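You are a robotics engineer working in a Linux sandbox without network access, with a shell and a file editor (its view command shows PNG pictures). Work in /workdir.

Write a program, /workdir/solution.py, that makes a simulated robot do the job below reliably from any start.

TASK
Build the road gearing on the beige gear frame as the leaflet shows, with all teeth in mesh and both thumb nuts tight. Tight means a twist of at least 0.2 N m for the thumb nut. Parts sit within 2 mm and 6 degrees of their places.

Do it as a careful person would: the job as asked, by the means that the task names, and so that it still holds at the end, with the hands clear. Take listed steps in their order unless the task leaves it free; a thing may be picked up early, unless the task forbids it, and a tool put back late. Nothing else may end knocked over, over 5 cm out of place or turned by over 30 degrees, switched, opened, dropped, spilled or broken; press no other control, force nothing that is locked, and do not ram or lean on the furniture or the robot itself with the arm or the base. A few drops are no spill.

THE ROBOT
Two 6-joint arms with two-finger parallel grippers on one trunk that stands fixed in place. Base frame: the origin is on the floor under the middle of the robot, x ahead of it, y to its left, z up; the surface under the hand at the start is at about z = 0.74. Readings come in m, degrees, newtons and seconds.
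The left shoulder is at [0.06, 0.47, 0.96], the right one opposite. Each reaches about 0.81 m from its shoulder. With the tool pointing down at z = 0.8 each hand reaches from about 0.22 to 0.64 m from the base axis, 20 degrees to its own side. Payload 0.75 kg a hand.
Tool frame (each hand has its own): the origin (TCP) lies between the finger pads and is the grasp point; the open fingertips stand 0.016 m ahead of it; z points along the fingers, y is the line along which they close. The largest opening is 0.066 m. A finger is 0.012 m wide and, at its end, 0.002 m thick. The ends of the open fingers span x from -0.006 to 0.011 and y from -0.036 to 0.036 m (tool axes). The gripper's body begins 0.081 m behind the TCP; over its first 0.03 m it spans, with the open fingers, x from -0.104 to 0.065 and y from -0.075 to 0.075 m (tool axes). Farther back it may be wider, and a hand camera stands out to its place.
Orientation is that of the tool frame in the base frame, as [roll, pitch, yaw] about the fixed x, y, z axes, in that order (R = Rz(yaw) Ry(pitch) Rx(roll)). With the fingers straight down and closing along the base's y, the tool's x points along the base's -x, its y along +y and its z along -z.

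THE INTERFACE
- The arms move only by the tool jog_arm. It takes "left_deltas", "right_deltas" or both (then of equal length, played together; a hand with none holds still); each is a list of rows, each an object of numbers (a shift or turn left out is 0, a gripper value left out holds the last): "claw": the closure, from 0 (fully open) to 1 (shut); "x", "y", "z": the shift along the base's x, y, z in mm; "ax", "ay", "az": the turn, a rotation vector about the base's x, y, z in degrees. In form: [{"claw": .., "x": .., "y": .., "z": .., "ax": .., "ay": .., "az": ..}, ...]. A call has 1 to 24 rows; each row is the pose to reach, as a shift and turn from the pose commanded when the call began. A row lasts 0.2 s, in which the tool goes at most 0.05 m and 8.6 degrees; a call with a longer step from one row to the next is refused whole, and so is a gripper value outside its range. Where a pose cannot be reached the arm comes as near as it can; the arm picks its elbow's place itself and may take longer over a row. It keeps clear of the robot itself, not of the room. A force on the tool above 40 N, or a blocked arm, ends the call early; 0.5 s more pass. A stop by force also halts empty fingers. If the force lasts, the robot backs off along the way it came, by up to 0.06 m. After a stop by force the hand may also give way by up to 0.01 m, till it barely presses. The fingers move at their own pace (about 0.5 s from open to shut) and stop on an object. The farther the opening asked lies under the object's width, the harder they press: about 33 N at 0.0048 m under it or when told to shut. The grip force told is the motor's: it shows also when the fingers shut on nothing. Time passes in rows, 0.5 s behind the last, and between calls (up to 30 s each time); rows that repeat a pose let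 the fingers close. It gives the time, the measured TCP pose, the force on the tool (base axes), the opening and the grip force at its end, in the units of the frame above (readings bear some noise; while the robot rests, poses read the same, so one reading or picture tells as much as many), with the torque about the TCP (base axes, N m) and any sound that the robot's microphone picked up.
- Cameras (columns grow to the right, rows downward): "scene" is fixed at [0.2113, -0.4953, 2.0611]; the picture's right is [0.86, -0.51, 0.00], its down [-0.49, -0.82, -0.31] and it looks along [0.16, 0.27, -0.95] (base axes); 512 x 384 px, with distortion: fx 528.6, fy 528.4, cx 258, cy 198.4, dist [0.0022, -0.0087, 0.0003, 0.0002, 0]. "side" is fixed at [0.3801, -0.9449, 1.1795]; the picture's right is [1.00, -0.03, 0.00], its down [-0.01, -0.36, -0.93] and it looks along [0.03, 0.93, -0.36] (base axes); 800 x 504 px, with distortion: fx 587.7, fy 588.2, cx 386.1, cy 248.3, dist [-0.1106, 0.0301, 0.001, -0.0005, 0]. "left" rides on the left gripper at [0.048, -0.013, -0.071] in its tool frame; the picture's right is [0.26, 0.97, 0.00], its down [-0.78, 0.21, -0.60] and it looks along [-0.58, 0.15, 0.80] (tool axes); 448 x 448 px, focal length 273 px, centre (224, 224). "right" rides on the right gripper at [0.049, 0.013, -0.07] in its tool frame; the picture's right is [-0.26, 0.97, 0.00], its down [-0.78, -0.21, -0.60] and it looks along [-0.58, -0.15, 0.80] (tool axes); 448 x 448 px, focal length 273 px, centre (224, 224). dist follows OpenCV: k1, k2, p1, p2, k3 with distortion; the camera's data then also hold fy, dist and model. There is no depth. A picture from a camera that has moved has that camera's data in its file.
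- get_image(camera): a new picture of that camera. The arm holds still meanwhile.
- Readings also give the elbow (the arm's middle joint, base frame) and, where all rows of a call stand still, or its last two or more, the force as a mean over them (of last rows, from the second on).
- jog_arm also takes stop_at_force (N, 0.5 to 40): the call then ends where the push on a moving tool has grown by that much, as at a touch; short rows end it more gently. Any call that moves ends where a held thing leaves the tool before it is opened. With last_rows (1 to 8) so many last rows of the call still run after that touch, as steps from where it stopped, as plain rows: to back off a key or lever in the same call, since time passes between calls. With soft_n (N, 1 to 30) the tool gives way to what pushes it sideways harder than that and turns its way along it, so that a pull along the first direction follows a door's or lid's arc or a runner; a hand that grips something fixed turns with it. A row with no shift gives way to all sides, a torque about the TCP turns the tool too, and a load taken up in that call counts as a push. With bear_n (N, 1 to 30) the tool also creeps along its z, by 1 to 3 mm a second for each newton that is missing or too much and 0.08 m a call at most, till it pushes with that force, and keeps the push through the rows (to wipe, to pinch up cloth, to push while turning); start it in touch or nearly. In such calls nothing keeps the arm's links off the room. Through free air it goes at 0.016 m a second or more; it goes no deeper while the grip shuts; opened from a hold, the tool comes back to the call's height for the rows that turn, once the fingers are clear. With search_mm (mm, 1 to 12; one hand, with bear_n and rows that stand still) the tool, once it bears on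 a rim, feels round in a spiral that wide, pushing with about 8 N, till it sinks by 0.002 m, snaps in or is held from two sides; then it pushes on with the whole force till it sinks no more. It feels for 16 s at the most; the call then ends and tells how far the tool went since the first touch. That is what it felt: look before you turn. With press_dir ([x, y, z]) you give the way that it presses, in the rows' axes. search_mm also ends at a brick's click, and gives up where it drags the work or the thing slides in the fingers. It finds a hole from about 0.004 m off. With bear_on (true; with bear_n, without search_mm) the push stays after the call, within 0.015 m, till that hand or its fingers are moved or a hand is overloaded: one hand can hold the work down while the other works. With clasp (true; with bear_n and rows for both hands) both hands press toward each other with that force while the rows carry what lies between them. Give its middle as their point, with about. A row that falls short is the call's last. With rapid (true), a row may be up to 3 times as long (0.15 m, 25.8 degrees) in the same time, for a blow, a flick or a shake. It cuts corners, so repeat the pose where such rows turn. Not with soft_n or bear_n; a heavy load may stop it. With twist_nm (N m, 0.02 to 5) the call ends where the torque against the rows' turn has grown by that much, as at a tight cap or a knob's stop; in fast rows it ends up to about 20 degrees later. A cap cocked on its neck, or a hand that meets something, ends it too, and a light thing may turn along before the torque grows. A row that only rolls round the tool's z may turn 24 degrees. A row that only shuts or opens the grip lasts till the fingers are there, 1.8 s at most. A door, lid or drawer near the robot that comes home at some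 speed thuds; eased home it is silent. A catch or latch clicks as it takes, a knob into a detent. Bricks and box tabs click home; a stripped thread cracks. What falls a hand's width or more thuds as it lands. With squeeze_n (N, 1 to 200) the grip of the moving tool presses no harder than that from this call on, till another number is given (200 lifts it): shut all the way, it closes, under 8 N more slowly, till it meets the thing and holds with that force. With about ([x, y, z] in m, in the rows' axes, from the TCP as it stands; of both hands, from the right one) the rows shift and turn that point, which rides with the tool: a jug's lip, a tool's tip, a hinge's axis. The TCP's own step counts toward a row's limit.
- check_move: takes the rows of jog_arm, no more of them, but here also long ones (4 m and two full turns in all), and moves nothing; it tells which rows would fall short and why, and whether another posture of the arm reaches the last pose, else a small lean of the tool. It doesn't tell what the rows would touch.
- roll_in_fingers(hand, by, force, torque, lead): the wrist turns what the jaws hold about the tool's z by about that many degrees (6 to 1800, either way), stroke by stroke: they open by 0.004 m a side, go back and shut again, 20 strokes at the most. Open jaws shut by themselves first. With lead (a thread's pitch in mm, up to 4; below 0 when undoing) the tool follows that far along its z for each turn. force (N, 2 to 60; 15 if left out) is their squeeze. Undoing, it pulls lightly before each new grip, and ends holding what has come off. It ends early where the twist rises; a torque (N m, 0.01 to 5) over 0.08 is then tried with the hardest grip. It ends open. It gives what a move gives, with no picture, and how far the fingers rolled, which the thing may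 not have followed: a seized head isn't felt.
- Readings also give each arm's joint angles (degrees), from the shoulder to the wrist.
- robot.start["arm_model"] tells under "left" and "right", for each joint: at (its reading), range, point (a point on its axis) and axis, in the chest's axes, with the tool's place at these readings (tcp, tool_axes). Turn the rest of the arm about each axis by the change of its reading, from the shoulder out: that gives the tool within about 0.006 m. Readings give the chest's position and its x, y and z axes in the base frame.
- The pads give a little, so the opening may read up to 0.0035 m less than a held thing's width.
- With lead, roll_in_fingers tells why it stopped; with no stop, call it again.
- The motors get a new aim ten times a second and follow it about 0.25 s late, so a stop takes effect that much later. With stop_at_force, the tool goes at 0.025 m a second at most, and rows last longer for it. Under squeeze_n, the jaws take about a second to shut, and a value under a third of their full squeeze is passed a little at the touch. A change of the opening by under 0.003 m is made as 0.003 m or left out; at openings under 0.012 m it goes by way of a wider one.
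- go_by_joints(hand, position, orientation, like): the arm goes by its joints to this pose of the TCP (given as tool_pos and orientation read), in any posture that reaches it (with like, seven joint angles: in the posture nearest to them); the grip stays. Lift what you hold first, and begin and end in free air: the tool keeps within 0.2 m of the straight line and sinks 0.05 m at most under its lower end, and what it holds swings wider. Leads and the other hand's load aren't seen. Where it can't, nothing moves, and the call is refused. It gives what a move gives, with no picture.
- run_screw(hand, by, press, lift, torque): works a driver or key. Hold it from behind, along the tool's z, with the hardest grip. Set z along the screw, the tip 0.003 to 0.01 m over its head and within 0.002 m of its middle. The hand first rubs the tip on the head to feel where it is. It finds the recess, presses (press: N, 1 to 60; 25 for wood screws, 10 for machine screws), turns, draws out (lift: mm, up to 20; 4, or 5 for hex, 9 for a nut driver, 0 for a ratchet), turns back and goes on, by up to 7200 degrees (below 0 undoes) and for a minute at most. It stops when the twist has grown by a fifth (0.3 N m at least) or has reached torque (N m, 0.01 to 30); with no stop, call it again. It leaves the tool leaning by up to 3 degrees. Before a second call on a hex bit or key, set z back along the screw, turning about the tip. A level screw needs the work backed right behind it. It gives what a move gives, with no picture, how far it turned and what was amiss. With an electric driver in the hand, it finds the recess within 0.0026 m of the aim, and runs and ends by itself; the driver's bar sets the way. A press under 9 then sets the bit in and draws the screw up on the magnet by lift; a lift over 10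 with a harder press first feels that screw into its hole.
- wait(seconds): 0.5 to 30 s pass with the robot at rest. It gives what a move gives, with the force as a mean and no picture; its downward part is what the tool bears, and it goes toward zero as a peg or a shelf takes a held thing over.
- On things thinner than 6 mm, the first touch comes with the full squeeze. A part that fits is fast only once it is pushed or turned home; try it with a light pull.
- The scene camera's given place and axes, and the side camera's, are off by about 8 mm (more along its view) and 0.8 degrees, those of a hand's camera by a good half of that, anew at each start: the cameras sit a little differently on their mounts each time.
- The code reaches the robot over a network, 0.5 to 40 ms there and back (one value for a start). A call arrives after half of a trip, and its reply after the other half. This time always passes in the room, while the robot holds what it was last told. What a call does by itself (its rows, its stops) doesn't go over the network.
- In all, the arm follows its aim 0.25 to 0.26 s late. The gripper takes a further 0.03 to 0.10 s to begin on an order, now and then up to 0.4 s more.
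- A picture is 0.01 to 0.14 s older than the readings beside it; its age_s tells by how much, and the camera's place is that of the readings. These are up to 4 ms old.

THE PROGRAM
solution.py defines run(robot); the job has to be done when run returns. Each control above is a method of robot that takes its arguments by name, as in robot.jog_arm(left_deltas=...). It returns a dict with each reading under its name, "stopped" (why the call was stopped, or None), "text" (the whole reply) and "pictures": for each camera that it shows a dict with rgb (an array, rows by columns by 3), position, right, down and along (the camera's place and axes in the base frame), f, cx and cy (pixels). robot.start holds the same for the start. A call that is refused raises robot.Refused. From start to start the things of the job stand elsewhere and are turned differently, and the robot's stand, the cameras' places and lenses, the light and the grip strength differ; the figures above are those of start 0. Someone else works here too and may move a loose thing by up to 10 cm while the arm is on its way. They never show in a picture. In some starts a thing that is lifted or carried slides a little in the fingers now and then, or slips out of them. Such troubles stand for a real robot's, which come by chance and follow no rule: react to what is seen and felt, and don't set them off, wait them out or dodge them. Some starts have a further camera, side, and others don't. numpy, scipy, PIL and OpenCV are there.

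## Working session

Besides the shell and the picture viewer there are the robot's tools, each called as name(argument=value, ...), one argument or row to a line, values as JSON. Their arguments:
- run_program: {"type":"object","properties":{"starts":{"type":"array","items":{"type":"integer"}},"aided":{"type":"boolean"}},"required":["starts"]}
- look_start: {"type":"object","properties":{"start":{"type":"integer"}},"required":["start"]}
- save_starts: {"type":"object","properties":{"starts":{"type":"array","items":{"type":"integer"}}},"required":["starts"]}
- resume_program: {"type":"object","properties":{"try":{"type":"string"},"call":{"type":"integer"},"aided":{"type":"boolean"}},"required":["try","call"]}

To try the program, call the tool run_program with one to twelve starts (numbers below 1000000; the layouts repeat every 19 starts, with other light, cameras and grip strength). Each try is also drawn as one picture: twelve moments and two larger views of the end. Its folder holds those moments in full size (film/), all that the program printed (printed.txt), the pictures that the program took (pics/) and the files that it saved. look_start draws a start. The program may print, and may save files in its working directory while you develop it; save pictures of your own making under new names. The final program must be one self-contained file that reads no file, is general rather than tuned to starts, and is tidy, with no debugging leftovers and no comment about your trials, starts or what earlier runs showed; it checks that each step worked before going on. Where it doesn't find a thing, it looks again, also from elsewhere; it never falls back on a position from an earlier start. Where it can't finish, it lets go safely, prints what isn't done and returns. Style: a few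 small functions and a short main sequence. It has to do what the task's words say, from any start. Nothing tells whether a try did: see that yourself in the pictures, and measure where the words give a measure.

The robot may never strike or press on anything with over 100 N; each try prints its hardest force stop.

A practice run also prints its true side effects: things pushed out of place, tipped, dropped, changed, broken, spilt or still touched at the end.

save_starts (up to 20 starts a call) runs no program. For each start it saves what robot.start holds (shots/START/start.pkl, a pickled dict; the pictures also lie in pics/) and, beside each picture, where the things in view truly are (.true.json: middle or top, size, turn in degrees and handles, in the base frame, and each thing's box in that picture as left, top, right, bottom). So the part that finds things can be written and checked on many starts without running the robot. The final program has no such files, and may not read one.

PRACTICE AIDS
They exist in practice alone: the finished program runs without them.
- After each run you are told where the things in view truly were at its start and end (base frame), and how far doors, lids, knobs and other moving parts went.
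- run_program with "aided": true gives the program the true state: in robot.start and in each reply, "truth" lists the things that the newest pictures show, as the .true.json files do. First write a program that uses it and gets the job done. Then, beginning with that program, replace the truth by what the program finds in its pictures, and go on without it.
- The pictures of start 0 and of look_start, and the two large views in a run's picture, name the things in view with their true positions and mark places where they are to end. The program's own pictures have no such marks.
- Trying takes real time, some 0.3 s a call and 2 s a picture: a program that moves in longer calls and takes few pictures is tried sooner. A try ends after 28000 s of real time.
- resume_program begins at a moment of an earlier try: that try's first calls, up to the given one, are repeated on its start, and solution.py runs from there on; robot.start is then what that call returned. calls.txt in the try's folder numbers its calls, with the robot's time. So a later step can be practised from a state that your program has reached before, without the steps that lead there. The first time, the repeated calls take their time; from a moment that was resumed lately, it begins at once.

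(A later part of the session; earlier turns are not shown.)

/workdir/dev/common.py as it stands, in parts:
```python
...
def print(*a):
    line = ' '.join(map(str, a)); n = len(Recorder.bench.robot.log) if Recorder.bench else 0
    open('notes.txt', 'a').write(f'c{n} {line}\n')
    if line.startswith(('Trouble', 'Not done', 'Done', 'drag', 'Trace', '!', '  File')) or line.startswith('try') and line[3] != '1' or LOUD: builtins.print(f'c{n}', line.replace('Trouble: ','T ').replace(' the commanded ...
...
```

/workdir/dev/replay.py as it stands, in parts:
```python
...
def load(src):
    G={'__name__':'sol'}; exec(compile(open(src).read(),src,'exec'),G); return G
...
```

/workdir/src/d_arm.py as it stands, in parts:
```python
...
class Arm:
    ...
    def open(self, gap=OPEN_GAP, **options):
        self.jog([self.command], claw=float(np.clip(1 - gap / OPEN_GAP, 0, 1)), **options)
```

```bash
cd /workdir; python - <<'E'
import pickle,numpy as np
from scipy.spatial.transform import Rotation as R
np.set_printoptions(precision=1,suppress=True,linewidth=200)
start,L=pickle.load(open('runs/035_start3/log.pkl','rb'))
for i in (841,843,846):
    n,k,r=L[i-1]
    print(i,[[round(row[a],1) for a in ('x','y','z','ax','ay','az')] for row in k['right_deltas']][:5])
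# cumulative command against the reading
cmd=None
for i in range(832,866):
    n,k,r=L[i-1]
    if n=='get_image': continue
    p=np.array(r['right_tool_pos'])*1000; o=R.from_euler('xyz',r['right_orientation'],degrees=True)
    if cmd is None: cmd=[p,o]; continue
    row=k['right_deltas'][-1]
    cmd=[cmd[0]+[row[a] for a in 'xyz'],R.from_rotvec([row[a] for a in ('ax','ay','az')],degrees=True)*cmd[1]]
    print(i,'%.1f'%r['clock'],p-cmd[0],(o*cmd[1].inv()).as_rotvec(degrees=True),np.array(r['right_contact_force']),r['right_torque'])
print(L[842][2]['text'][:900])
E
```

```text
841 [[4.9, 0.8, 8.3, -0.2, 2.1, -0.5], [4.9, 0.8, 8.3, -0.2, 2.1, -0.5]]
843 [[0.3, 8.4, 27.5, 0.7, 0.7, 0.0], [0.6, 6.3, 52.5, 2.4, -3.0, 0.0], [-1.9, 1.9, 76.7, 4.1, -6.7, 0.1], [-1.8, -1.4, 32.1, 1.4, -3.3, 0.1], [-4.9, -4.0, 2.0, -0.6, -1.0, 0.1]]
846 [[3.1, 8.1, 23.8, 0.9, 1.2, -0.1], [6.2, 16.2, 47.6, 1.9, 2.4, -0.2], [7.2, 15.9, 41.6, 1.7, 2.0, -0.1], [6.6, 14.3, 35.1, 1.6, 1.5, 0.1], [4.5, 11.3, 28.2, 1.4, 1.2, 0.3]]
833 1636.4 [ -3.3  -1.3 -14.5] [-0.8  1.5 -0. ] [ 1.1 -0.2 -1.3] [-0.04, 0.02, 0.0]
834 1637.3 [ -1.9  -0.9 -10.2] [-0.6  1.  -0. ] [-1.1 -1.5 -0.9] [0.01, -0.05, 0.02]
835 1639.3 [  0.2   0.9 -11.6] [-0.7  1.2  0.1] [-0.5 -1.8 -1.2] [-0.03, -0.03, -0.07]
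836 1646.5 [2.7 0.7 8.4] [-0.2  2.4 -0.7] [1.1 0.2 0.8] [0.0, 0.05, -0.03]
837 1647.5 [ 1.4 -0.2  5. ] [-0.7  2.9 -0.6] [-3.5 -3.3 -0.1] [0.03, -0.03, -0.05]
839 1649.5 [ 1.6 -2.6 -9.6] [-1.5  3.7 -0.6] [ 7.1  5.2 -0.3] [-0.03, 0.02, 0.05]
840 1650.4 [ 1.  -2.4 -9.5] [-1.5  3.7 -0.5] [ 5.8  5.6 -0.1] [-0.02, 0.05, -0.05]
841 1651.3 [-1.3  3.4  3.2] [-0.9  2.7  0.1] [-6.6 -6.2 -0.1] [-0.01, -0.06, -0.02]
842 1652.1 [-1.2  3.8  2.9] [-0.8  2.8 -0. ] [-7.4 -5.1 -0.4] [0.0, -0.03, -0.01]
843 1655.3 [ 5.3 12.6 22.4] [ 0.2  4.4 -0.5] [-1.8 -1.1  0.3] [-0.02, -0.04, -0.05]
844 1656.2 [ 4.9 12.9 22.6] [ 0.3  4.5 -0.5] [-1.2 -1.4  0.4] [0.0, -0.03, -0.03]
846 1657.3 [ 5.5 10.2 35.1] [-0.3  5.5 -0.6] [-0.7 -0.9  1.6] [0.0, -0.01, -0.01]
847 1658.3 [ 5.3 10.6 35. ] [-0.2  5.6 -0.5] [-1.3 -1.5  0.7] [-0.01, -0.06, -0.03]
848 1659.0 [ -2.2  -1.9 -18.8] [-1.4  1.7 -0. ] [-0.5 -0.2  0. ] [0.04, -0.03, -0.03]
849 1659.8 [ -2.8  -1.6 -18.9] [-1.3  1.7 -0. ] [-0.9 -0.3  0.4] [-0.01, -0.02, 0.0]
850 1663.7 [ -0.7  -4.6 -11.6] [-0.8  1.3 -0.3] [-0.2 -0.4  0.3] [-0.02, -0.03, 0.04]
851 1664.6 [ -2.7  -6.2 -16.5] [-1.5  2.  -0.3] [-5.9 -5.1  0.4] [0.01, 0.0, 0.02]
853 1666.4 [  0.5  -5.1 -12.3] [-0.9  1.2 -0.5] [1.4 1.  1.2] [-0.05, 0.0, -0.01]
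854 1667.4 [  1.2  -5.3 -13.8] [-0.8  1.1 -0.6] [0.6 0.3 2.1] [0.07, -0.13, -0.29]
855 1668.3 [ -4.2  -3.8 -17.5] [-1.4  1.9 -0.1] [-4.8 -3.9 -0.6] [0.12, -0.15, -0.31]
856 1669.2 [ -4.   -3.8 -17.5] [-1.4  1.8 -0.1] [-2.7 -1.4  0.3] [0.01, -0.06, -0.02]
857 1671.2 [ -6.   -5.4 -35.1] [-2.7  3.2 -0. ] [ 0.4  0.5 -2.8] [0.06, 0.0, 0.0]
858 1675.1 [ -2.2  -5.2 -13.5] [-1.2  1.5 -0.3] [-2.5 -3.   0. ] [0.0, 0.02, -0.01]
859 1675.9 [ -2.   -5.  -13.6] [-1.1  1.4 -0.3] [-2.6 -1.8  0.1] [-0.02, 0.01, 0.0]
861 1677.6 [  0.9  -6.3 -11.1] [-1.   1.2 -0.6] [1.9 0.2 1.8] [-0.03, -0.01, 0.01]
862 1678.5 [  1.4  -6.2 -12.5] [-0.9  0.9 -0.7] [1.  1.6 5. ] [0.06, -0.1, -0.25]
863 1681.3 [ -4.4  -4.1 -17.8] [-1.1  2.   0.7] [-2.2 -2.3  1.2] [-0.04, 0.01, 0.16]
864 1684.2 [ -5.4  -3.8 -19.2] [-1.   1.7  1. ] [-4.4 -4.2 -2.5] [-0.02, -0.13, 0.33]
865 1687.2 [ -5.3  -2.6 -19.4] [-0.9  1.8  1.2] [-0.7  0.1  0.3] [-0.06, -0.01, 0.24]
clock: 1655.3
left_tool_pos: [0.2679, 0.618, 1.029]
left_orientation: [178.8, -1.3, -147.0]
left_contact_force: [1.0, -0.1, -0.8]
left_torque: [0.01, 0.0, 0.01]
left_finger_gap: 0.0374
left_gripper_force: 0.0
left_joint angles: [-34.5, -18.4, 0.0, 115.1, -1.3, 84.6, -1.5]
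left_elbow: [0.0279, 0.448, 1.2628]
right_tool_pos: [0.5133, -0.0977, 0.8899]
right_orientation: [178.9, -2.1, -62.7]
right_contact_force: [-1.8, -1.1, 0.3]
right_torque: [-0.02, -0.04, -0.05]
right_finger_gap: 0.011
right_gripper_force: 0.1
right_joint angles: [40.0, 65.1, 0.0, 13.9, -1.9, 102.5, -77.8]
right_elbow: [0.288, -0.2791, 1.0318]
right hand out of reach, approached as far as the arm can: row 1 (row 1: the arm is stretched; short by 0.006 m and 0.0 degrees)
right joints allow a turn about the tool's z of: [250.0, -90.0]
chest position: [0.0, 0.0001, 0.9602]
chest axes: [[1.0, 0.0, 0.0], [0.0, 1.0, 0.0], [0.0,
```

```bash
cd /workdir; cat > dev/short.py <<'E'
import pickle,glob,sys
for run in sorted(r for a in sys.argv[1:] for r in glob.glob(f'/workdir/runs/{a}*')):
    L=pickle.load(open(run+'/log.pkl','rb'))[1]; out=[]
    for i,(n,k,r) in enumerate(L,1):
        if isinstance(r,tuple): out.append(f'{i}:REFUSED {r[1][:80]}'); continue
        if n=='get_image': continue
        for l in r['text'].split('\n'):
            if not l.startswith(('left_','right_','chest','clock','stopped')) and 'joints allow a turn' not in l: out.append(f'{i}:'+l.replace('hand out of reach, approached as far as the arm can','OOR')[:130])
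    if out: print(run[14:],len(out),*out[:5],sep='\n   ')
E
python dev/short.py 032 033 034 035 | cut -c1-150 | head -70
```

```text
034_start6
   1
   35:heard: thud
035_start3
   3
   843:right OOR: row 1 (row 1: the arm is stretched; short by 0.006 m and 0.0 degrees)
   846:right OOR: row 1 (row 1: the arm is stretched; short by 0.024 m and 1.0 degrees)
   848:right OOR: row 1 (row 1: the arm is stretched; short by 0.027 m and 2.0 degrees)
```

```bash
cd /workdir && wc -l src/*.py && cat src/a_geometry.py src/b_shapes.py src/c_belief.py
```

```text
   92 src/a_geometry.py
  157 src/b_shapes.py
   90 src/c_belief.py
  177 src/d_arm.py
   89 src/e_scene.py
  178 src/f_sight.py
  122 src/g_bench.py
  105 src/h_moves.py
  122 src/i_grips.py
   79 src/j_finding.py
  115 src/j_handling.py
   99 src/k_fitting.py
   71 src/l_nuts.py
  114 src/m_steps.py
   13 src/z_main.py
 1623 total
"""Builds the road gearing: four gears and a spacer on the shafts, the bridge bar, two thumb nuts.

The scene camera tells roughly where things lie. The hand cameras fit the known outlines of the
parts to their pictures, and one Kalman filter turns these fits into the poses of the parts and
the errors of the arms. Lengths are in mm and angles in radians; poses are 4 x 4 matrices.
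"""
from collections import namedtuple
from contextlib import suppress
from functools import partial
from itertools import product

import cv2
import numpy as np
from numpy.linalg import inv, norm
from scipy.spatial.transform import Rotation

DEG = np.pi / 180
TABLE = 740.0
UP = np.array([0.0, 0.0, 1.0])


class Trouble(Exception):
    """A step that did not work."""


# ---------------------------------------------------------------- geometry

def rotation(vector):
    return cv2.Rodrigues(np.asarray(vector, float))[0]


def pose(place=(0, 0, 0), turn=(0, 0, 0)):
    """The pose with this origin and this rotation (a rotation vector or a matrix)."""
    result = np.eye(4)
    result[:3, :3] = turn if np.ndim(turn) == 2 else rotation(turn)
    result[:3, 3] = place
    return result


def step(six):
    return pose(six[:3], six[3:])


def as_six(T):
    """Shift and rotation vector of a pose: the inverse of step."""
    sine = np.array([T[2, 1] - T[1, 2], T[0, 2] - T[2, 0], T[1, 0] - T[0, 1]]) / 2
    small = norm(sine) < 1e-3 and np.trace(T[:3, :3]) > 0
    return np.r_[T[:3, 3], sine if small else cv2.Rodrigues(T[:3, :3].copy())[0].ravel()]


def difference(goal, now):
    """Shift and turn, in the base's axes, that lead from one pose to the other."""
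    return as_six(pose(goal[:3, 3] - now[:3, 3], goal[:3, :3] @ now[:3, :3].T))


def shifted(T, shift, turn=(0, 0, 0)):
    """The pose shifted, and turned about its own origin, in the base's axes."""
    return pose(T[:3, 3] + shift, rotation(turn) @ T[:3, :3])


def straight(start, goal, shift, turn):
    """Poses on the straight way to the goal, at most this shift and this turn apart."""
    change = difference(goal, start)
    count = int(max(norm(change[:3]) / shift, norm(change[3:]) / turn)) + 1
    return [shifted(start, share * change[:3], share * change[3:]) for share in np.arange(1, count) / count] + [goal]


def carry(T, points):
    return points @ T[:3, :3].T + T[:3, 3]


def upright(place, yaw=0.0):
    return pose(place, yaw * UP)


def yaw_of(T):
    return np.arctan2(T[1, 0], T[0, 0])


def wrap(angle, period=2 * np.pi):
    return (angle + period / 2) % period - period / 2


def heading(angle):
    return np.stack([np.cos(angle), np.sin(angle), np.zeros_like(angle)], -1)


def leaning(place, azimuth, tilt):
    """A tool pose whose fingers point down, tilted toward the azimuth, and close level."""
    return pose(place, rotation(azimuth * UP) @ rotation([0, np.pi - tilt, 0]))


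# ---------------------------------------------------------------- shapes
# An edge is a row of six numbers: a point on it and its direction there.

def arc(centre, radius, z, angles):
    return np.c_[np.r_[centre, z] + radius * heading(angles), heading(angles + np.pi / 2)]


def ring(centre, radius, z, count):
    return arc(centre, radius, z, np.arange(count) * 2 * np.pi / count)


def line(start, end, spacing):
    span = np.subtract(end, start)
    count = max(1, round(norm(span) / spacing))
    points = start + np.outer(np.arange(count) + 0.5, span) / count
    return np.c_[points, np.tile(span / norm(span), (count, 1))]


def teeth(count, bottom, top):
    """Flanks, roots and tips of a gear of module 2.5, with a tooth on its x axis."""
    pitch = 1.25 * count
    tooth = [arc((0, 0), pitch - 3.05, top, np.array([np.pi / count]))]
    for side in (1, -1):
        tooth.append(line((pitch - 1, side * 2.0, top), (pitch + 2.3, side * 0.75, top), 1.7))
        tooth.append(line((pitch + 2.45, side * 0.65, bottom), (pitch + 2.45, side * 0.65, top), 10))
    tooth = np.vstack(tooth).reshape(-1, 3)
    return np.vstack([(tooth @ rotation(2 * np.pi * k / count * UP).T).reshape(-1, 6) for k in range(count)])


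class Cylinder:
    def __init__(self, radius, bottom, top, centre=(0, 0), spacing=3.0):
        self.radius, self.bottom, self.top = radius, bottom, top
        self.centre, self.spacing = np.array(centre, float), spacing

    def outline(self, eye):
        """The two rims and the two sides that bound it as seen from the eye."""
        away = eye[:2] - self.centre
        toward = np.arctan2(away[1], away[0])
        spread = np.arccos(min(1, self.radius / norm(away)))
        count = round(2 * np.pi * self.radius / self.spacing)
        near, far = (self.top, self.bottom) if eye[2] > self.bottom else (self.bottom, self.top)
        edges = [ring(self.centre, self.radius, near, count),
                 arc(self.centre, self.radius, far, toward + np.linspace(-1, 1, count // 3))]
        for angle in (toward + spread, toward - spread):
            foot = np.r_[self.centre, 0] + self.radius * heading(angle)
            edges.append(line(foot + self.bottom * UP, foot + self.top * UP, self.spacing))
        return np.vstack(edges)

    def distance(self, points):
        side = norm(points[..., :2] - self.centre, axis=-1) - self.radius
        return solid_distance(np.stack([side, np.maximum(self.bottom - points[..., 2], points[..., 2] - self.top)]))

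    def hides(self, points, rays):
        enter, leave = slab(points[:, 2], rays[:, 2], self.bottom, self.top)
        offset, flat = points[:, :2] - self.centre, rays[:, :2]
        nearest = np.clip(-(offset * flat).sum(1) / (flat ** 2).sum(1), enter, leave)
        return (enter < leave) & (norm(offset + nearest[:, None] * flat, axis=1) < self.radius - 0.25)


class Box:
    def __init__(self, low, high, spacing=8.0):
        self.low, self.high, self.spacing = np.array(low, float), np.array(high, float), spacing

    def outline(self, eye):
        """Each side's lower edge if it faces the eye, else its upper one, short of the corners."""
        edges = []
        for across, along in ((0, 1), (1, 0)):
            for bound, sign in ((self.low, -1), (self.high, 1)):
                start, end = self.low.copy(), self.high.copy()
                start[across] = end[across] = bound[across]
                start[2] = end[2] = self.low[2] if sign * (eye - bound)[across] > 0 else self.high[2]
                start[along] += 5
                end[along] -= 5
                edges.append(line(start, end, min(self.spacing, norm(end - start) / 4)))
        return np.vstack(edges)

    def distance(self, points):
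        return solid_distance(np.moveaxis(np.maximum(self.low - points, points - self.high), -1, 0))

    def hides(self, points, rays):
        enter, leave = slab(points, rays, self.low, self.high)
        return enter.max(1) < leave.min(1)


def slab(start, ray, low, high):
    """The part of a ray, from 0 to 1, that lies between two planes."""
    first, second = (low + 0.25 - start) / (ray + 1e-9), (high - 0.25 - start) / (ray + 1e-9)
    return np.maximum(np.minimum(first, second), 0), np.minimum(np.maximum(first, second), 1)


def solid_distance(beyond):
    """Signed distance to a solid, from how far a point lies beyond each pair of its faces."""
    return norm(np.maximum(beyond, 0), axis=0) + np.minimum(beyond.max(0), 0)


class Shape:
    """A thing's solids, standing on z = 0; the plain ones and the marks give the edges to fit."""

    def __init__(self, plain=(), rough=(), marks=(), below=(), period=0.0):
        self.plain, self.solids, self.period = list(plain), [*plain, *rough], period
        self.marks, self.below = list(marks), list(below)

    def edges(self, eye):
        return np.vstack([solid.outline(eye) for solid in self.plain] + self.marks + self.below * int(eye[2] < 0))

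    def hull(self):
        return np.vstack([solid.outline(np.full(3, far))[::2, :3] for solid in self.solids for far in (1e3, -1e3)])


def gear(rims, hub, height, marks=()):
    """A gear with rims of (teeth, bottom, top) and a hub of this radius and height above them."""
    return Shape([Cylinder(hub, rims[-1][2], height)],
                 [Cylinder(1.25 * count + 2.5, bottom, top) for count, bottom, top in rims],
                 [ring((0, 0), 5.2, height, 16), *(teeth(*rim) for rim in rims), *marks],
                 [ring((0, 0), 5.2, 0, 16), teeth(rims[0][0], rims[0][2], 0)],
                 2 * np.pi / np.gcd.reduce([rim[0] for rim in rims]))


SHAFTS = (80.75, 37.75, -22.75, -80.75)
PLATE, SEAT, SHOULDER, PIN_TOP, STUD_TOP = 25.9, 28.0, 66.0, 73.9, 88.9
TIPS = (STUD_TOP, PIN_TOP, PIN_TOP, STUD_TOP)
SHAPES = {
    "frame": Shape([Box((-54.3, -136.4, 20.5), (54.3, 112.7, PLATE))]
                   + [Cylinder(4.9, SEAT, SHOULDER, (0, y), 4) for y in SHAFTS]
                   + [Cylinder(2.92, SHOULDER, tip, (0, y), 4) for y, tip in zip(SHAFTS, TIPS)],
                   [Box((-54, -155, 0), (54, 131, 8)), Box((-54, -136, 0), (54, 112, 2))],
                   [ring((0, y), 7.9, PLATE + 0.7, 12) for y in SHAFTS]
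                   + [line((-48, y, 3), (48, y, 3), 10) for y in (-155.1, 131.2)]),
    "crank pinion": gear([(14, 0, 9.6)], 10.4, 37.8),
    "idler gear": gear([(20, 0, 9.6)], 10.4, 37.8),
    "double gear": gear([(28, 0, 9.6), (12, 9.6, 24.5)], 9.25, 37.8),
    "shaft spacer": Shape([Cylinder(10.95, 0, 13.7, spacing=1.5)], marks=[ring((0, 0), 5.15, 13.7, 22)]),
    "final wheel": gear([(34, 0, 9.4)], 12.8, 23.6, [ring((0, 0), 33.4, 9.4, 40)]),
    "bridge bar": Shape([Box((-10.95, -92.75, 0), (10.95, 92.75, 7.9), 6)],
                        marks=[ring((0, y), 3.5, 7.9, 12) for y in SHAFTS]),
    "thumb nut": Shape([Cylinder(13.27, 3.8, 12.9, spacing=2), Cylinder(7, 0, 3.8, spacing=1.5)],
                       marks=[ring((0, 0), 3.0, 12.9, 12)], below=[ring((0, 0), 3.0, 0, 12)]),
}


def finger_corners(gap, side):
    """The corners of one finger's hull, in the tool's axes."""
    return np.array([(x, side * (gap / 2 + y), z) for z, xs, ys in (
        (16, (-1.1, 8.7), (0, 2)), (-30, (-17.5, 18.2), (4.5, 21.6)), (-60, (-29, 36), (7.5, 31)))
        for x in xs for y in ys])


def finger_shape(gap):
    """The edges of the fingers and of their windows that the hand's camera sees, in the tool's axes."""
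    marks = []
    for side in (1, -1):
        corner = finger_corners(gap, side)
        apex, *ends = [(x, side * (gap / 2 + y), z) for x, y, z in ((2.6, 1.8, -2.2), (-7.2, 4.5, -30), (8.3, 4.5, -30))]
        marks += [line(corner[a], corner[b], 2) for a, b in ((3, 7), (0, 4), (0, 2))] + [line(apex, end, 2) for end in ends]
    return Shape(marks=marks)


# ---------------------------------------------------------------- what is known

class Belief:
    """A Kalman filter over the errors of the arms and cameras and the poses of the things."""

    def __init__(self):
        self.mean, self.spread = np.zeros(0), np.zeros((0, 0))

    def add(self, sigmas):
        """Makes room for more unknowns and returns their indices."""
        slots = len(self.mean) + np.arange(len(sigmas))
        self.mean = np.r_[self.mean, np.zeros(len(sigmas))]
        self.spread = np.pad(self.spread, (0, len(sigmas)))
        self.loosen(slots, sigmas)
        return slots

    def loosen(self, slots, sigmas, about=None):
        """Adds noise to these unknowns; for a pose's six it may be given in the axes of another pose."""
        mixture = np.diag(sigmas)
        if about is not None:
            turn = about[:3, :3]
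            mixture = np.block([[turn, np.cross(about[:3, 3], turn.T).T], [0 * turn, turn]]) @ mixture
        self.spread[np.ix_(slots, slots)] += mixture @ mixture.T

    def slope(self, measure, slots):
        """How the pose that measure() gives changes, in its own axes, with these unknowns."""
        back, result = inv(measure()), np.zeros((6, len(self.mean)))
        for slot in slots:
            self.mean[slot] += 1e-5
            result[:, slot] = as_six(back @ measure()) / 1e-5
            self.mean[slot] -= 1e-5
        return result

    def rewrite(self, slots, rows, sigmas):
        """Makes these unknowns' errors the given mixtures of all errors, plus new noise."""
        change = np.eye(len(self.mean))
        change[slots] = rows
        self.spread = change @ self.spread @ change.T
        self.loosen(slots, sigmas)

    def update(self, measure, slots, fitted, weight, pull):
        """Takes in a fit whose cost, for a small step s from the fitted pose, is s'Ws - 2 s'pull."""
        before = self.mean.copy()
        for _ in range(3):
            slope = self.slope(measure, slots)
            miss = as_six(inv(fitted) @ measure()) + slope @ (before - self.mean)
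            gain = self.spread @ slope.T @ inv(np.eye(6) + weight @ slope @ self.spread @ slope.T)
            self.mean = before + gain @ (pull - weight @ miss)
        self.spread = self.spread - gain @ weight @ slope @ self.spread
        self.spread = (self.spread + self.spread.T) / 2


class Thing:
    """A shape with an uncertain pose: in the room, in a hand or on another thing."""

    def __init__(self, belief, name, shape, holder=None):
        self.belief, self.name, self.shape, self.holder = belief, name, shape, holder
        self.own, self.anchor, self.state = belief.add(np.zeros(6)), np.eye(4), "unseen"

    @property
    def slots(self):
        return np.r_[self.own, self.holder.slots] if self.holder else self.own

    @property
    def local(self):
        return self.anchor @ step(self.belief.mean[self.own])

    @property
    def pose(self):
        return self.holder.pose @ self.local if self.holder else self.local

    def set(self, local, sigmas, holder=None, slope=0.0):
        """Gives it a new pose in the room or on a holder; slope ties the pose's error to the others."""
        self.anchor, self.holder = local, holder
        self.belief.mean[self.own] = 0
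        self.belief.rewrite(self.own, slope, sigmas)

    def hand_to(self, holder, sigmas):
        """Passes it, where it is, to a holder or (with None) to the room."""
        def local():
            return inv(holder.pose) @ self.pose if holder else self.pose
        slots = np.r_[self.slots, holder.slots] if holder else self.slots
        self.set(local(), sigmas, holder, self.belief.slope(local, np.unique(slots)))


def six(shift, turn):
    """Six sigmas from shifts (mm) and turns (degrees), each one number or three."""
    return np.r_[np.broadcast_to(shift, 3), np.broadcast_to(turn, 3) * DEG]
```

```bash
cd /workdir && cat src/d_arm.py src/h_moves.py src/l_nuts.py src/m_steps.py src/z_main.py
```

```text
# ---------------------------------------------------------------- the arms

JOINTS = [0, 1, 3, 4, 5, 6]
OPEN_GAP = 66.1
SLACK, MOUNTING = six(0.5, 0.17), six(4.5, 0.45)
FRICTION = np.array([0.3, 0.24, 0.26, 0.15, 0.15, 0.25])
# Mass (kg), first joint behind which it lies, and the two points of the chain that it lies between.
LINKS = ((0.8, 1, 2), (0.35, 2, 3), (0.5, 3, 4), (0.6, 4, 6))


class Arm:
    """One arm: its readings, a model of where its hand truly is, and its moves."""

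    def __init__(self, robot, belief, side):
        self.robot, self.belief, self.side = robot, belief, side
        self.outward = 1 if side == "left" else -1
        model = robot.start["arm_model"][side]
        chest = 1000 * np.array(robot.start["chest position"])
        self.zero, self.limits = (np.radians(model[key])[JOINTS] for key in ("at", "range"))
        self.points = chest + 1000 * np.array(model["point"])[JOINTS]
        self.axes = np.array([axis / norm(axis) for axis in np.array(model["axis"])[JOINTS]])
        self.end = pose(chest + 1000 * np.array(model["tcp"]),
                        Rotation.from_matrix(np.transpose(model["tool_axes"])).as_matrix())
        self.shoulder = pose(self.points[1])
        self.offsets, self.sags = belief.add(np.full(6, 2.2 * DEG)), belief.add(np.full(6, 0.15 * DEG))
        self.base, self.slack = belief.add(six(3, 0.7)), belief.add(SLACK)
        self.slots = np.r_[self.offsets, self.sags, self.base, self.slack]
        self.q = self.zero
        self.read(robot.start)
        picture = robot.start["pictures"][side]
        axes = Rotation.from_matrix(np.c_[picture["right"], picture["down"], picture["along"]]).as_matrix()
        self.lens, self.fingers = Thing(belief, "camera", None, self), Thing(belief, "fingers", None, self)
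        self.mount = inv(self.chain(self.q)[0]) @ pose(1000 * picture["position"], axes)
        self.lens.set(self.mount, MOUNTING, self)
        self.command, self.held, self.grip, self.calibrated = self.chain(self.q)[0], None, None, False

    def read(self, reply):
        """Takes in a reply. The model's slack is forgotten as far as the arm has moved."""
        before = self.q
        turn = Rotation.from_euler("xyz", reply[self.side + "_orientation"], degrees=True).as_matrix()
        told = pose(1000 * np.array(reply[self.side + "_tool_pos"]), turn)
        self.q = self.solve(told, np.radians(reply[self.side + "_joint angles"])[JOINTS])[0]
        self.load = self.weight(self.q)
        self.gap = 1000 * reply[self.side + "_finger_gap"]
        self.reply = reply
        kept = 0.98 * np.exp(-abs(self.q - before).max() / (25 * DEG))
        self.belief.mean[self.slack] *= kept
        self.belief.rewrite(self.slack, kept * np.eye(len(self.belief.mean))[self.slack], SLACK * np.sqrt(1 - kept ** 2))

    def chain(self, q):
        """The tool's pose as the motors tell it, with the joints' axes and points on them."""
        T, axes, points = np.eye(4), [], []
        for axis, point, angle in zip(self.axes, self.points, q - self.zero):
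            axes.append(T[:3, :3] @ axis)
            points.append(carry(T, point))
            turn = rotation(axis * angle)
            T = T @ pose(point - turn @ point, turn)
        return T @ self.end, np.array(axes), np.array(points)

    def solve(self, goal, q):
        """The joint angles near q for a pose as the motors tell it, and whether they reach it."""
        for _ in range(30):
            T, axes, points = self.chain(q)
            miss = difference(goal, T) / [200, 200, 200, 1, 1, 1]
            if norm(miss) < 1e-5:
                return q, True
            slope = np.c_[np.cross(axes, T[:3, 3] - points) / 200, axes].T
            change = np.linalg.solve(slope.T @ slope + 1e-4 * np.eye(6), slope.T @ miss)
            q = q + change * min(1, 0.4 / abs(change).max())
        return q, False

    def weight(self, q):
        """The torque (N m) that the arm's own weight puts on each joint."""
        T, axes, points = self.chain(q)
        points = np.vstack([points, T[:3, 3]])
        torques = np.zeros(6)
        for mass, first, last in LINKS:
            count = first + 1 if last < 6 else 6
            levers = (points[first] + points[last]) / 2 - points[:count]
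            torques[:count] += (axes[:count] * np.cross(levers, -UP)).sum(1) * mass * 0.00981
        return torques

    def tool(self, q=None):
        """Where the tool truly is, now or at these readings."""
        q, load = (self.q, self.load) if q is None else (q, self.weight(q))
        error = self.belief.mean
        bent = self.chain(q + error[self.offsets] + error[self.sags] * load)[0]
        return self.shoulder @ step(error[self.base]) @ inv(self.shoulder) @ bent @ step(error[self.slack])

    pose = property(tool)

    def joints(self, goal, near=None):
        """The readings at which the tool truly has this pose; None if it is not well within reach."""
        error = self.belief.mean
        if near is None:
            away = goal[:3, 3] - self.points[1]
            near = np.array([-self.outward * np.arctan2(away[1], away[0]), 0.4, 1.4, 0, 0.9, 0])
        goal = self.shoulder @ inv(step(error[self.base])) @ inv(self.shoulder) @ goal @ inv(step(error[self.slack]))
        q, reached = self.solve(goal, near)
        q = q - error[self.offsets] - error[self.sags] * self.weight(q)
        return q if reached and self.margin(q) > 0 else None

    def reach(self, goal, near=None):
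        """The readings for a pose that has to be reached."""
        q = self.joints(goal, near)
        if q is None:
            raise Trouble(f"the {self.side} arm cannot reach where it has to")
        return q

    def margin(self, q):
        """How far the joints are from their ends, from a straight elbow and from a straight wrist."""
        return min((q - self.limits[:, 0]).min() - DEG, (self.limits[:, 1] - q).min() - DEG, q[2] - 10 * DEG, q[4] - 8 * DEG)

    def call(self, control, **arguments):
        try:
            self.read(getattr(self.robot, control)(**arguments))
        except self.robot.Refused as refusal:
            raise Trouble(f"the {self.side} arm refused a move: {refusal}") from refusal

    def jog(self, commands, claw=None, **options):
        """Commands these poses, as the motors tell them, one to a row unless they lie too far apart."""
        commands = [between for pair in zip([self.command, *commands], commands) for between in straight(*pair, 48, 8.3 * DEG)]
        for first in range(0, len(commands), 24):
            rows = []
            for command in commands[first:first + 24]:
                change = np.round(difference(command, self.command) / six(1, 1), 4)
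                rows.append(dict(zip(("x", "y", "z", "ax", "ay", "az"), change.tolist())))
                if claw is not None:
                    rows[-1]["claw"] = claw
            self.call("jog_arm", **{self.side + "_deltas": rows}, **options)
            self.command = command
            if self.reply["stopped"]:
                self.command = self.chain(self.q)[0]
                raise Trouble(f"the {self.side} arm was stopped: {self.reply['stopped']}")

    def lead(self, q, way):
        """How far each joint's aim must lead it, against weight and friction, to turn it this way."""
        load = self.weight(q)
        return (np.clip(way / (0.2 * DEG), -1, 1) * (FRICTION + 0.075 * abs(load)) - 0.175 * load) * DEG

    def follow(self, path, pace=35, **options):
        """Moves through these readings, by at most pace mm to a row."""
        commands = []
        for start, end in zip([self.q, *path], path):
            first, last = (q + self.lead(q, end - start) for q in (start, end))
            between = [self.chain(q)[0] for q in np.linspace(first, last, 6)]
            steps = np.array([difference(a, b) for a, b in zip(between, between[1:])])
            length = 5 * max(norm(steps[:, :3], axis=1).max(), 300 * norm(steps[:, 3:], axis=1).max())
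            commands += [self.chain(q)[0] for q in np.linspace(first, last, int(length / pace) + 2)[bool(commands):]]
        self.jog(commands, **options)

    def move(self, goal, pace=20, **options):
        """Takes the tool to this pose along a straight line."""
        path = [self.q]
        for between in straight(self.pose, goal, 25, 10 * DEG):
            path.append(self.reach(between, path[-1]))
        self.follow(path[1:], pace, **options)

    def settle(self, goal, within, tries=4):
        """Comes down to this pose from above and aside, so that each joint turns one way, till it is that near."""
        aside, bias = 26 * UP + 11 * heading(bearing(self, goal[:3, 3]) + np.pi / 2), np.zeros(3)
        for _ in range(tries):
            self.follow([self.reach(shifted(goal, aside)), self.reach(shifted(goal, bias))], 9)
            miss = goal[:3, 3] - self.tool()[:3, 3]
            if norm(miss * (1, 1, 0.4)) < within:
                break
            bias += 0.5 * miss

    def sync(self):
        """Gives the present command anew as an absolute one."""
        aim = self.solve(self.command, self.q)[0]
        self.call("go_by_joints", hand=self.side, position=(self.command[:3, 3] / 1000).tolist(),
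                  orientation=Rotation.from_matrix(self.command[:3, :3]).as_euler("xyz", degrees=True).tolist(),
                  like=np.degrees(np.insert(aim, 2, 0)).tolist())

    def open(self, gap=OPEN_GAP, **options):
        self.jog([self.command], claw=float(np.clip(1 - gap / OPEN_GAP, 0, 1)), **options)
# ---------------------------------------------------------------- getting about

def moving_points(arm):
    """Points on the hand and on what it holds, in the tool's axes."""
    held = [carry(arm.held.local, arm.held.shape.hull())] if arm.held else []
    return np.vstack([finger_points(arm.gap), hand_points(arm), *held])


def travel(bench, arm, goal):
    """Goes to these readings by the joints, as high as it takes to keep clear of everything."""
    points, obstacles = moving_points(arm), bench.obstacles()

    def room(q):
        return clearance(carry(arm.tool(q), points), obstacles)
    needed, best = min(30, 0.8 * room(arm.q), 0.8 * room(goal)), (-np.inf, None)
    for first, second in sorted(np.ndindex(5, 5), key=sum):
        corners = [q - [0, 6 * DEG * lift, 0, 0, 0, 0] for q, lift in ((arm.q, first), (goal, second))]
        least = min(room(q) - min(30, needed + 100 * min(share, 1 - share))
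                    for share, q in zip(np.linspace(0, 1, 25), np.linspace(*corners, 25)))
        if least > best[0]:
            best = (least, corners[not first:1 + bool(second)])
        if least >= 0:
            break
    arm.follow(best[1] + [goal])


def convey(bench, arm, goal):
    """Carries the held part level to this pose of the tool, no higher than it takes to keep clear of everything."""
    points, obstacles = moving_points(arm), bench.obstacles()

    def room(tool):
        return clearance(carry(tool, points), obstacles)
    way, path = straight(arm.pose, goal, 20, 7 * DEG), [arm.q]
    needed = min(20, 0.8 * room(arm.pose), 0.8 * room(goal))
    rises = [next((rise for rise in range(0, 150, 5) if room(shifted(tool, rise * UP)) >= needed), 150) for tool in way]
    for index, tool in enumerate(way):
        path.append(arm.joints(shifted(tool, max(rises[max(index - 1, 0):index + 2]) * UP), path[-1]))
        if path[-1] is None:
            return travel(bench, arm, arm.reach(goal))
    return arm.follow(path[1:] + [arm.reach(goal, path[-1])], 40)


def bearing(arm, point):
    """The azimuth of a point as seen from the arm's shoulder."""
    away = point - arm.shoulder[:3, 3]
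    return np.arctan2(away[1], away[0])


def park(bench, arm):
    """Takes the arm out to its side, where it hides nothing from the scene camera."""
    azimuth = 35 * DEG * arm.outward
    goal = arm.joints(leaning(arm.shoulder[:3, 3] + 260 * heading(azimuth) + 70 * UP, azimuth, 0))
    if abs(goal - arm.q).max() > 8 * DEG:
        travel(bench, arm, goal)
        arm.sync()


def go_to_view(bench, arm, point, distance, swing=0, tilt=0, ray=30, room=25):
    """Puts the camera at about this distance from a point, which then lies on the ray (degrees off the fingers)."""
    points, obstacles = moving_points(arm), bench.obstacles()
    toward = np.array([-np.sin(ray * DEG), 0.1 * arm.outward, np.cos(ray * DEG)])
    for more, farther in sorted(np.ndindex(6, 5), key=sum):
        tool = leaning(point, bearing(arm, point) + swing * DEG, (tilt + 7 * more) * DEG)
        tool = tool @ pose(-arm.lens.local[:3, 3] - (distance + 25 * farther) * toward)
        q = arm.joints(tool)
        if q is not None and arm.margin(q) > 3 * DEG and clearance(carry(tool, points), obstacles) > room:
            travel(bench, arm, q)
            return True
    return False


def find_camera(arm):
    """Learns where the camera sits from its views of the fingers at three openings; tells whether these agree."""
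    arm.lens.set(arm.mount, MOUNTING, arm)
    for gap in (40, 53, OPEN_GAP):
        arm.open(gap)
        arm.fingers.shape = finger_shape(arm.gap)
        if not track(View(arm), arm.fingers, [], 0.58):
            return False
    return True


def calibrate(bench, arm):
    """Learns the camera's place on the hand, and then the arm's errors from views of the frame."""
    middle, placed, fits = carry(bench.frame.pose, 40 * UP), False, 0
    for distance, swing, tilt, ray in 2 * ((280, 0, 20, 18), (210, -30, 15, 30), (190, 30, 30, 22), (200, 0, 0, 42),
                                           (330, 20, 15, 15), (330, -20, 15, 15), (250, 0, 30, 12)):
        if fits < 4 and go_to_view(bench, arm, middle, distance, swing, tilt, ray, 25 if fits else 60):
            placed = placed or find_camera(arm)
            fits += placed and bench.look(arm, bench.frame)[0]
    if fits < 4:
        raise Trouble(f"the {arm.side} camera does not find the frame or its own fingers")
    arm.calibrated = True


def bring_in(bench, arm):
    """Gets an arm ready to work, with the other one out of its way."""
    for other in bench.arms:
        if other is not arm:
            park(bench, other)
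    bench.working = arm
    if not arm.calibrated:
        calibrate(bench, arm)


# ---------------------------------------------------------------- the thumb nuts

# The arm and tilt to turn a nut with, and the azimuths between which the hand swings.
Strokes = namedtuple("Strokes", "merit arm tilt start end")


def plan_strokes(bench, nut, seat):
    """The arm and tilt that leave the hand the widest swing about the stud."""
    obstacles, plans = bench.obstacles([nut]), []
    place, fingers = over(bench, seat, NUT_SEAT)[:3, 3], swept(nut, LEAVING)
    for arm, tilt in product(bench.arms, TILTS):
        azimuths = bearing(arm, place) + np.arange(-75, 76, 7.5) * DEG
        easy = [effort(arm, upright(place, azimuth) @ holding(nut, tilt), fingers, obstacles, 12) < 3 for azimuth in azimuths]
        plans += [Strokes(azimuths[last] - azimuths[first] - tilt, arm, tilt, azimuths[last], azimuths[first])
                  for first, last in np.ndindex(len(easy), len(easy)) if first < last and all(easy[first:last + 1])]
    if not plans:
        raise Trouble("no hand has room to turn the thumb nut")
    return max(plans, key=lambda plan: plan.merit)


def swing(arm, nut, place, tilt, start, end, pace):
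    """Turns the hand about the upright line through this place; gives the torque about it at the end."""
    path = [arm.q]
    for azimuth in np.linspace(start, end, int(abs(end - start) / (10 * DEG)) + 2)[1:]:
        path.append(arm.reach(upright(place, azimuth) @ holding(nut, tilt), path[-1]))
    arm.follow(path[1:], pace)
    return arm.reply[arm.side + "_torque"][2]


def nut_place(bench, nut, seat, rise=0.0):
    return over(bench, seat, max(height(nut), NUT_SEAT) + rise)[:3, 3]


def stroke(bench, nut, seat, strokes, pace, stops):
    """Grips the nut, turns it through one stroke and goes back open; gives the mean torque at the stops."""
    _, arm, tilt, start, end = strokes
    arm.open(0)
    if not grips(arm, nut):
        raise Trouble("the fingers did not get hold of the thumb nut")
    azimuths = np.linspace(start, end, stops + 1)
    torques = [swing(arm, nut, nut_place(bench, nut, seat, -1), tilt, *pair, pace) for pair in zip(azimuths, azimuths[1:])]
    arm.move(arm.pose)
    arm.open(GRIPS[nut.name][0] + LEAVING)
    swing(arm, nut, nut_place(bench, nut, seat), tilt, end, start, 40)
    bench.belief.loosen(nut.own, six((0.05, 0.05, 0.5), 0.1))
    bench.look(arm, bench.frame, nut)
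    note('s' + ' '.join('%.2f' % t for t in torques), arm, nut, over(bench, seat, NUT_SEAT))
    return np.mean(torques)


def tighten(bench, seat):
    """Runs a nut down its stud; then turns on slowly, the pads slipping on it, until it has long resisted."""
    nut = min(bench.named(seat.name, "fitted"), key=lambda thing: abs(thing.local[1, 3] - seat.y))
    _, arm, tilt, start, end = strokes = plan_strokes(bench, nut, seat)
    bring_in(bench, arm)
    travel(bench, arm, arm.reach(upright(nut_place(bench, nut, seat, 25), start) @ holding(nut, tilt)))
    arm.open(GRIPS[nut.name][0] + LEAVING)
    bench.look(arm, bench.frame, nut)
    arm.move(upright(nut_place(bench, nut, seat), start) @ holding(nut, tilt), 10)
    idle, resisted, per_turn = [0.08], 0, 2 * np.pi / (start - end)
    while height(nut) > NUT_SEAT + 1.3 and len(idle) < 6 * per_turn:
        idle.append(stroke(bench, nut, seat, strokes, 30, 1))
    for _ in range(int(9 * per_turn)):
        if stroke(bench, nut, seat, strokes, 10, int((start - end) / (20 * DEG)) + 1) > np.median(idle) + 0.07:
            resisted += start - end
        if resisted > 900 * DEG:
            arm.move(shifted(arm.pose, 40 * UP))
            return
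    raise Trouble("the thumb nut does not come tight")


# ---------------------------------------------------------------- the steps

def locate(bench, name):
    """The loose parts of this name as the scene camera shows them, or the one that has strayed."""
    for _ in range(3):
        for arm in bench.arms:
            park(bench, arm)
        bench.survey()
        bench.earlier = bench.earlier or bench.picture
        for thing in bench.named(name, "unseen"):
            if bench.frame.state == "fitted" and bench.spot(thing, bench.bonus, bench.earlier):
                return [thing]
        if bench.named(name, "lying"):
            return bench.named(name, "lying")
    raise Trouble(f"the {name} is nowhere to be seen")


def plan_relay(bench, thing, start):
    """The easiest way to get a part from this pose to a free spot."""
    return plan_carry(bench, thing, start, landings(bench, thing, lean_of(start)), 55)._replace(relay=True)


def plan_fetch(bench, thing, start, seat):
    """The easiest way to get a part from this pose to its seat: straight there, or first to a free spot."""
    goals, rise = spun(bench, thing, over(bench, seat, seat.z, yaw_of(bench.frame.pose))), seat.tip + 22 - seat.z
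    direct = plan_carry(bench, thing, start, goals, rise) if lean_of(start) < FALLEN else Plan(np.inf)
    if direct.effort < 7:
        return direct
    relay = plan_relay(bench, thing, start)
    onward = plan_carry(bench, thing, landings(bench, thing, 0)[0][1], goals, rise)
    return min(direct, relay._replace(effort=relay.effort + onward.effort + 1), key=lambda plan: plan.effort)


def nearest_arm(bench, thing):
    return min(bench.arms, key=lambda arm: norm((thing.pose - arm.shoulder)[:3, 3]))


def fetch(bench, thing, planner):
    """Picks a part up for its seat and gives the plan; one that lies badly is only drawn clear, moved or turned over."""
    plan = planner(bench, thing, thing.pose)
    note_plan(bench, thing, plan)
    if plan.effort > 14:
        cost, arm, tool, shift = plan_drag(bench, thing)
        if cost + 3 < plan.effort and planner(bench, thing, shifted(thing.pose, shift)).effort + 5 < plan.effort:
            print("drag", '%.1f' % cost, shift)
            return drag(bench, thing, arm, tool, shift)
    if plan.effort > 35:
        raise Trouble(f"no hand can take the {thing.name} as it lies")
    pick(bench, thing, plan)
    return put_down(bench, plan.arm) if plan.relay else plan


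def clear_the_way(bench, seat):
    """Brings forward the parts that would be out of reach behind the finished gearing."""
    for _ in range(4):
        locate(bench, seat.name)
        gearing = [(GEARING, inv(bench.frame.pose))]
        barred = [thing for thing in bench.known()
                  if thing.state == "lying" and thing.name != seat.name and thing.pose[0, 3] > bench.frame.pose[0, 3]
                  and taking_effort(bench, thing, thing.pose, bench.obstacles([thing]) + gearing) > 12]
        if not barred:
            return
        inspect(bench, nearest_arm(bench, barred[0]), barred[0], seat)
        fetch(bench, barred[0], plan_relay)


def mount(bench, seat):
    """Finds the part for a seat and puts it on."""
    planner = partial(plan_fetch, seat=seat)
    for _ in range(5):
        rough, thing = min(((planner(bench, thing, thing.pose), thing) for thing in locate(bench, seat.name)),
                           key=lambda pair: pair[0].effort)
        inspect(bench, rough.arm or nearest_arm(bench, thing), thing, seat)
        if sits(bench, thing, seat):
            return
        plan = fetch(bench, thing, planner)
        if plan:
            put_on(bench, plan.arm, seat)
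            leave_on(bench, plan.arm, seat)
            note('left', plan.arm, thing, over(bench, seat, seat.z))
            return
    raise Trouble(f"the {seat.name} does not come to lie so that it can be put on")


def back_off(bench, arm):
    """After a trouble: sets down what the hand still holds, or else lets go of it, and lifts the hand clear."""
    with suppress(Trouble):
        if arm.held and grips(arm, arm.held):
            lift_clear(bench, arm, 0)
            put_down(bench, arm)
    with suppress(Trouble):
        if arm.held:
            arm.held.hand_to(None, six(1, 1))
            arm.held.state, arm.held = "unseen", None
        arm.move(arm.pose)
    with suppress(Trouble):
        arm.open(arm.gap + LEAVING)
        if arm.pose[2, 3] < TABLE + 130:
            arm.move(shifted(arm.pose, 50 * UP), 10)


def persist(bench, action, seat):
    """Tries a step several times, backing off after each trouble; tells whether it worked."""
    bench.earlier = None
    for _ in range(7):
        try:
            action(bench, seat)
            return True
        except Trouble as trouble:
            print("Trouble:", trouble)
            back_off(bench, bench.working)
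    return False


def run(robot):
    bench = Bench(robot)
    persist(bench, clear_the_way, SEATS[0])
    steps = [(mount, seat) for seat in SEATS] + [(tighten, seat) for seat in SEATS[-2:]]
    while steps and persist(bench, *steps[0]):
        steps.pop(0)
    for arm in bench.arms:
        with suppress(Trouble):
            park(bench, arm)
    if steps:
        print("Not done:", ", ".join(f"{action.__name__} the {seat.name}" for action, seat in steps))
    else:
        print("Done: the gearing is built and both thumb nuts are tight.")
```

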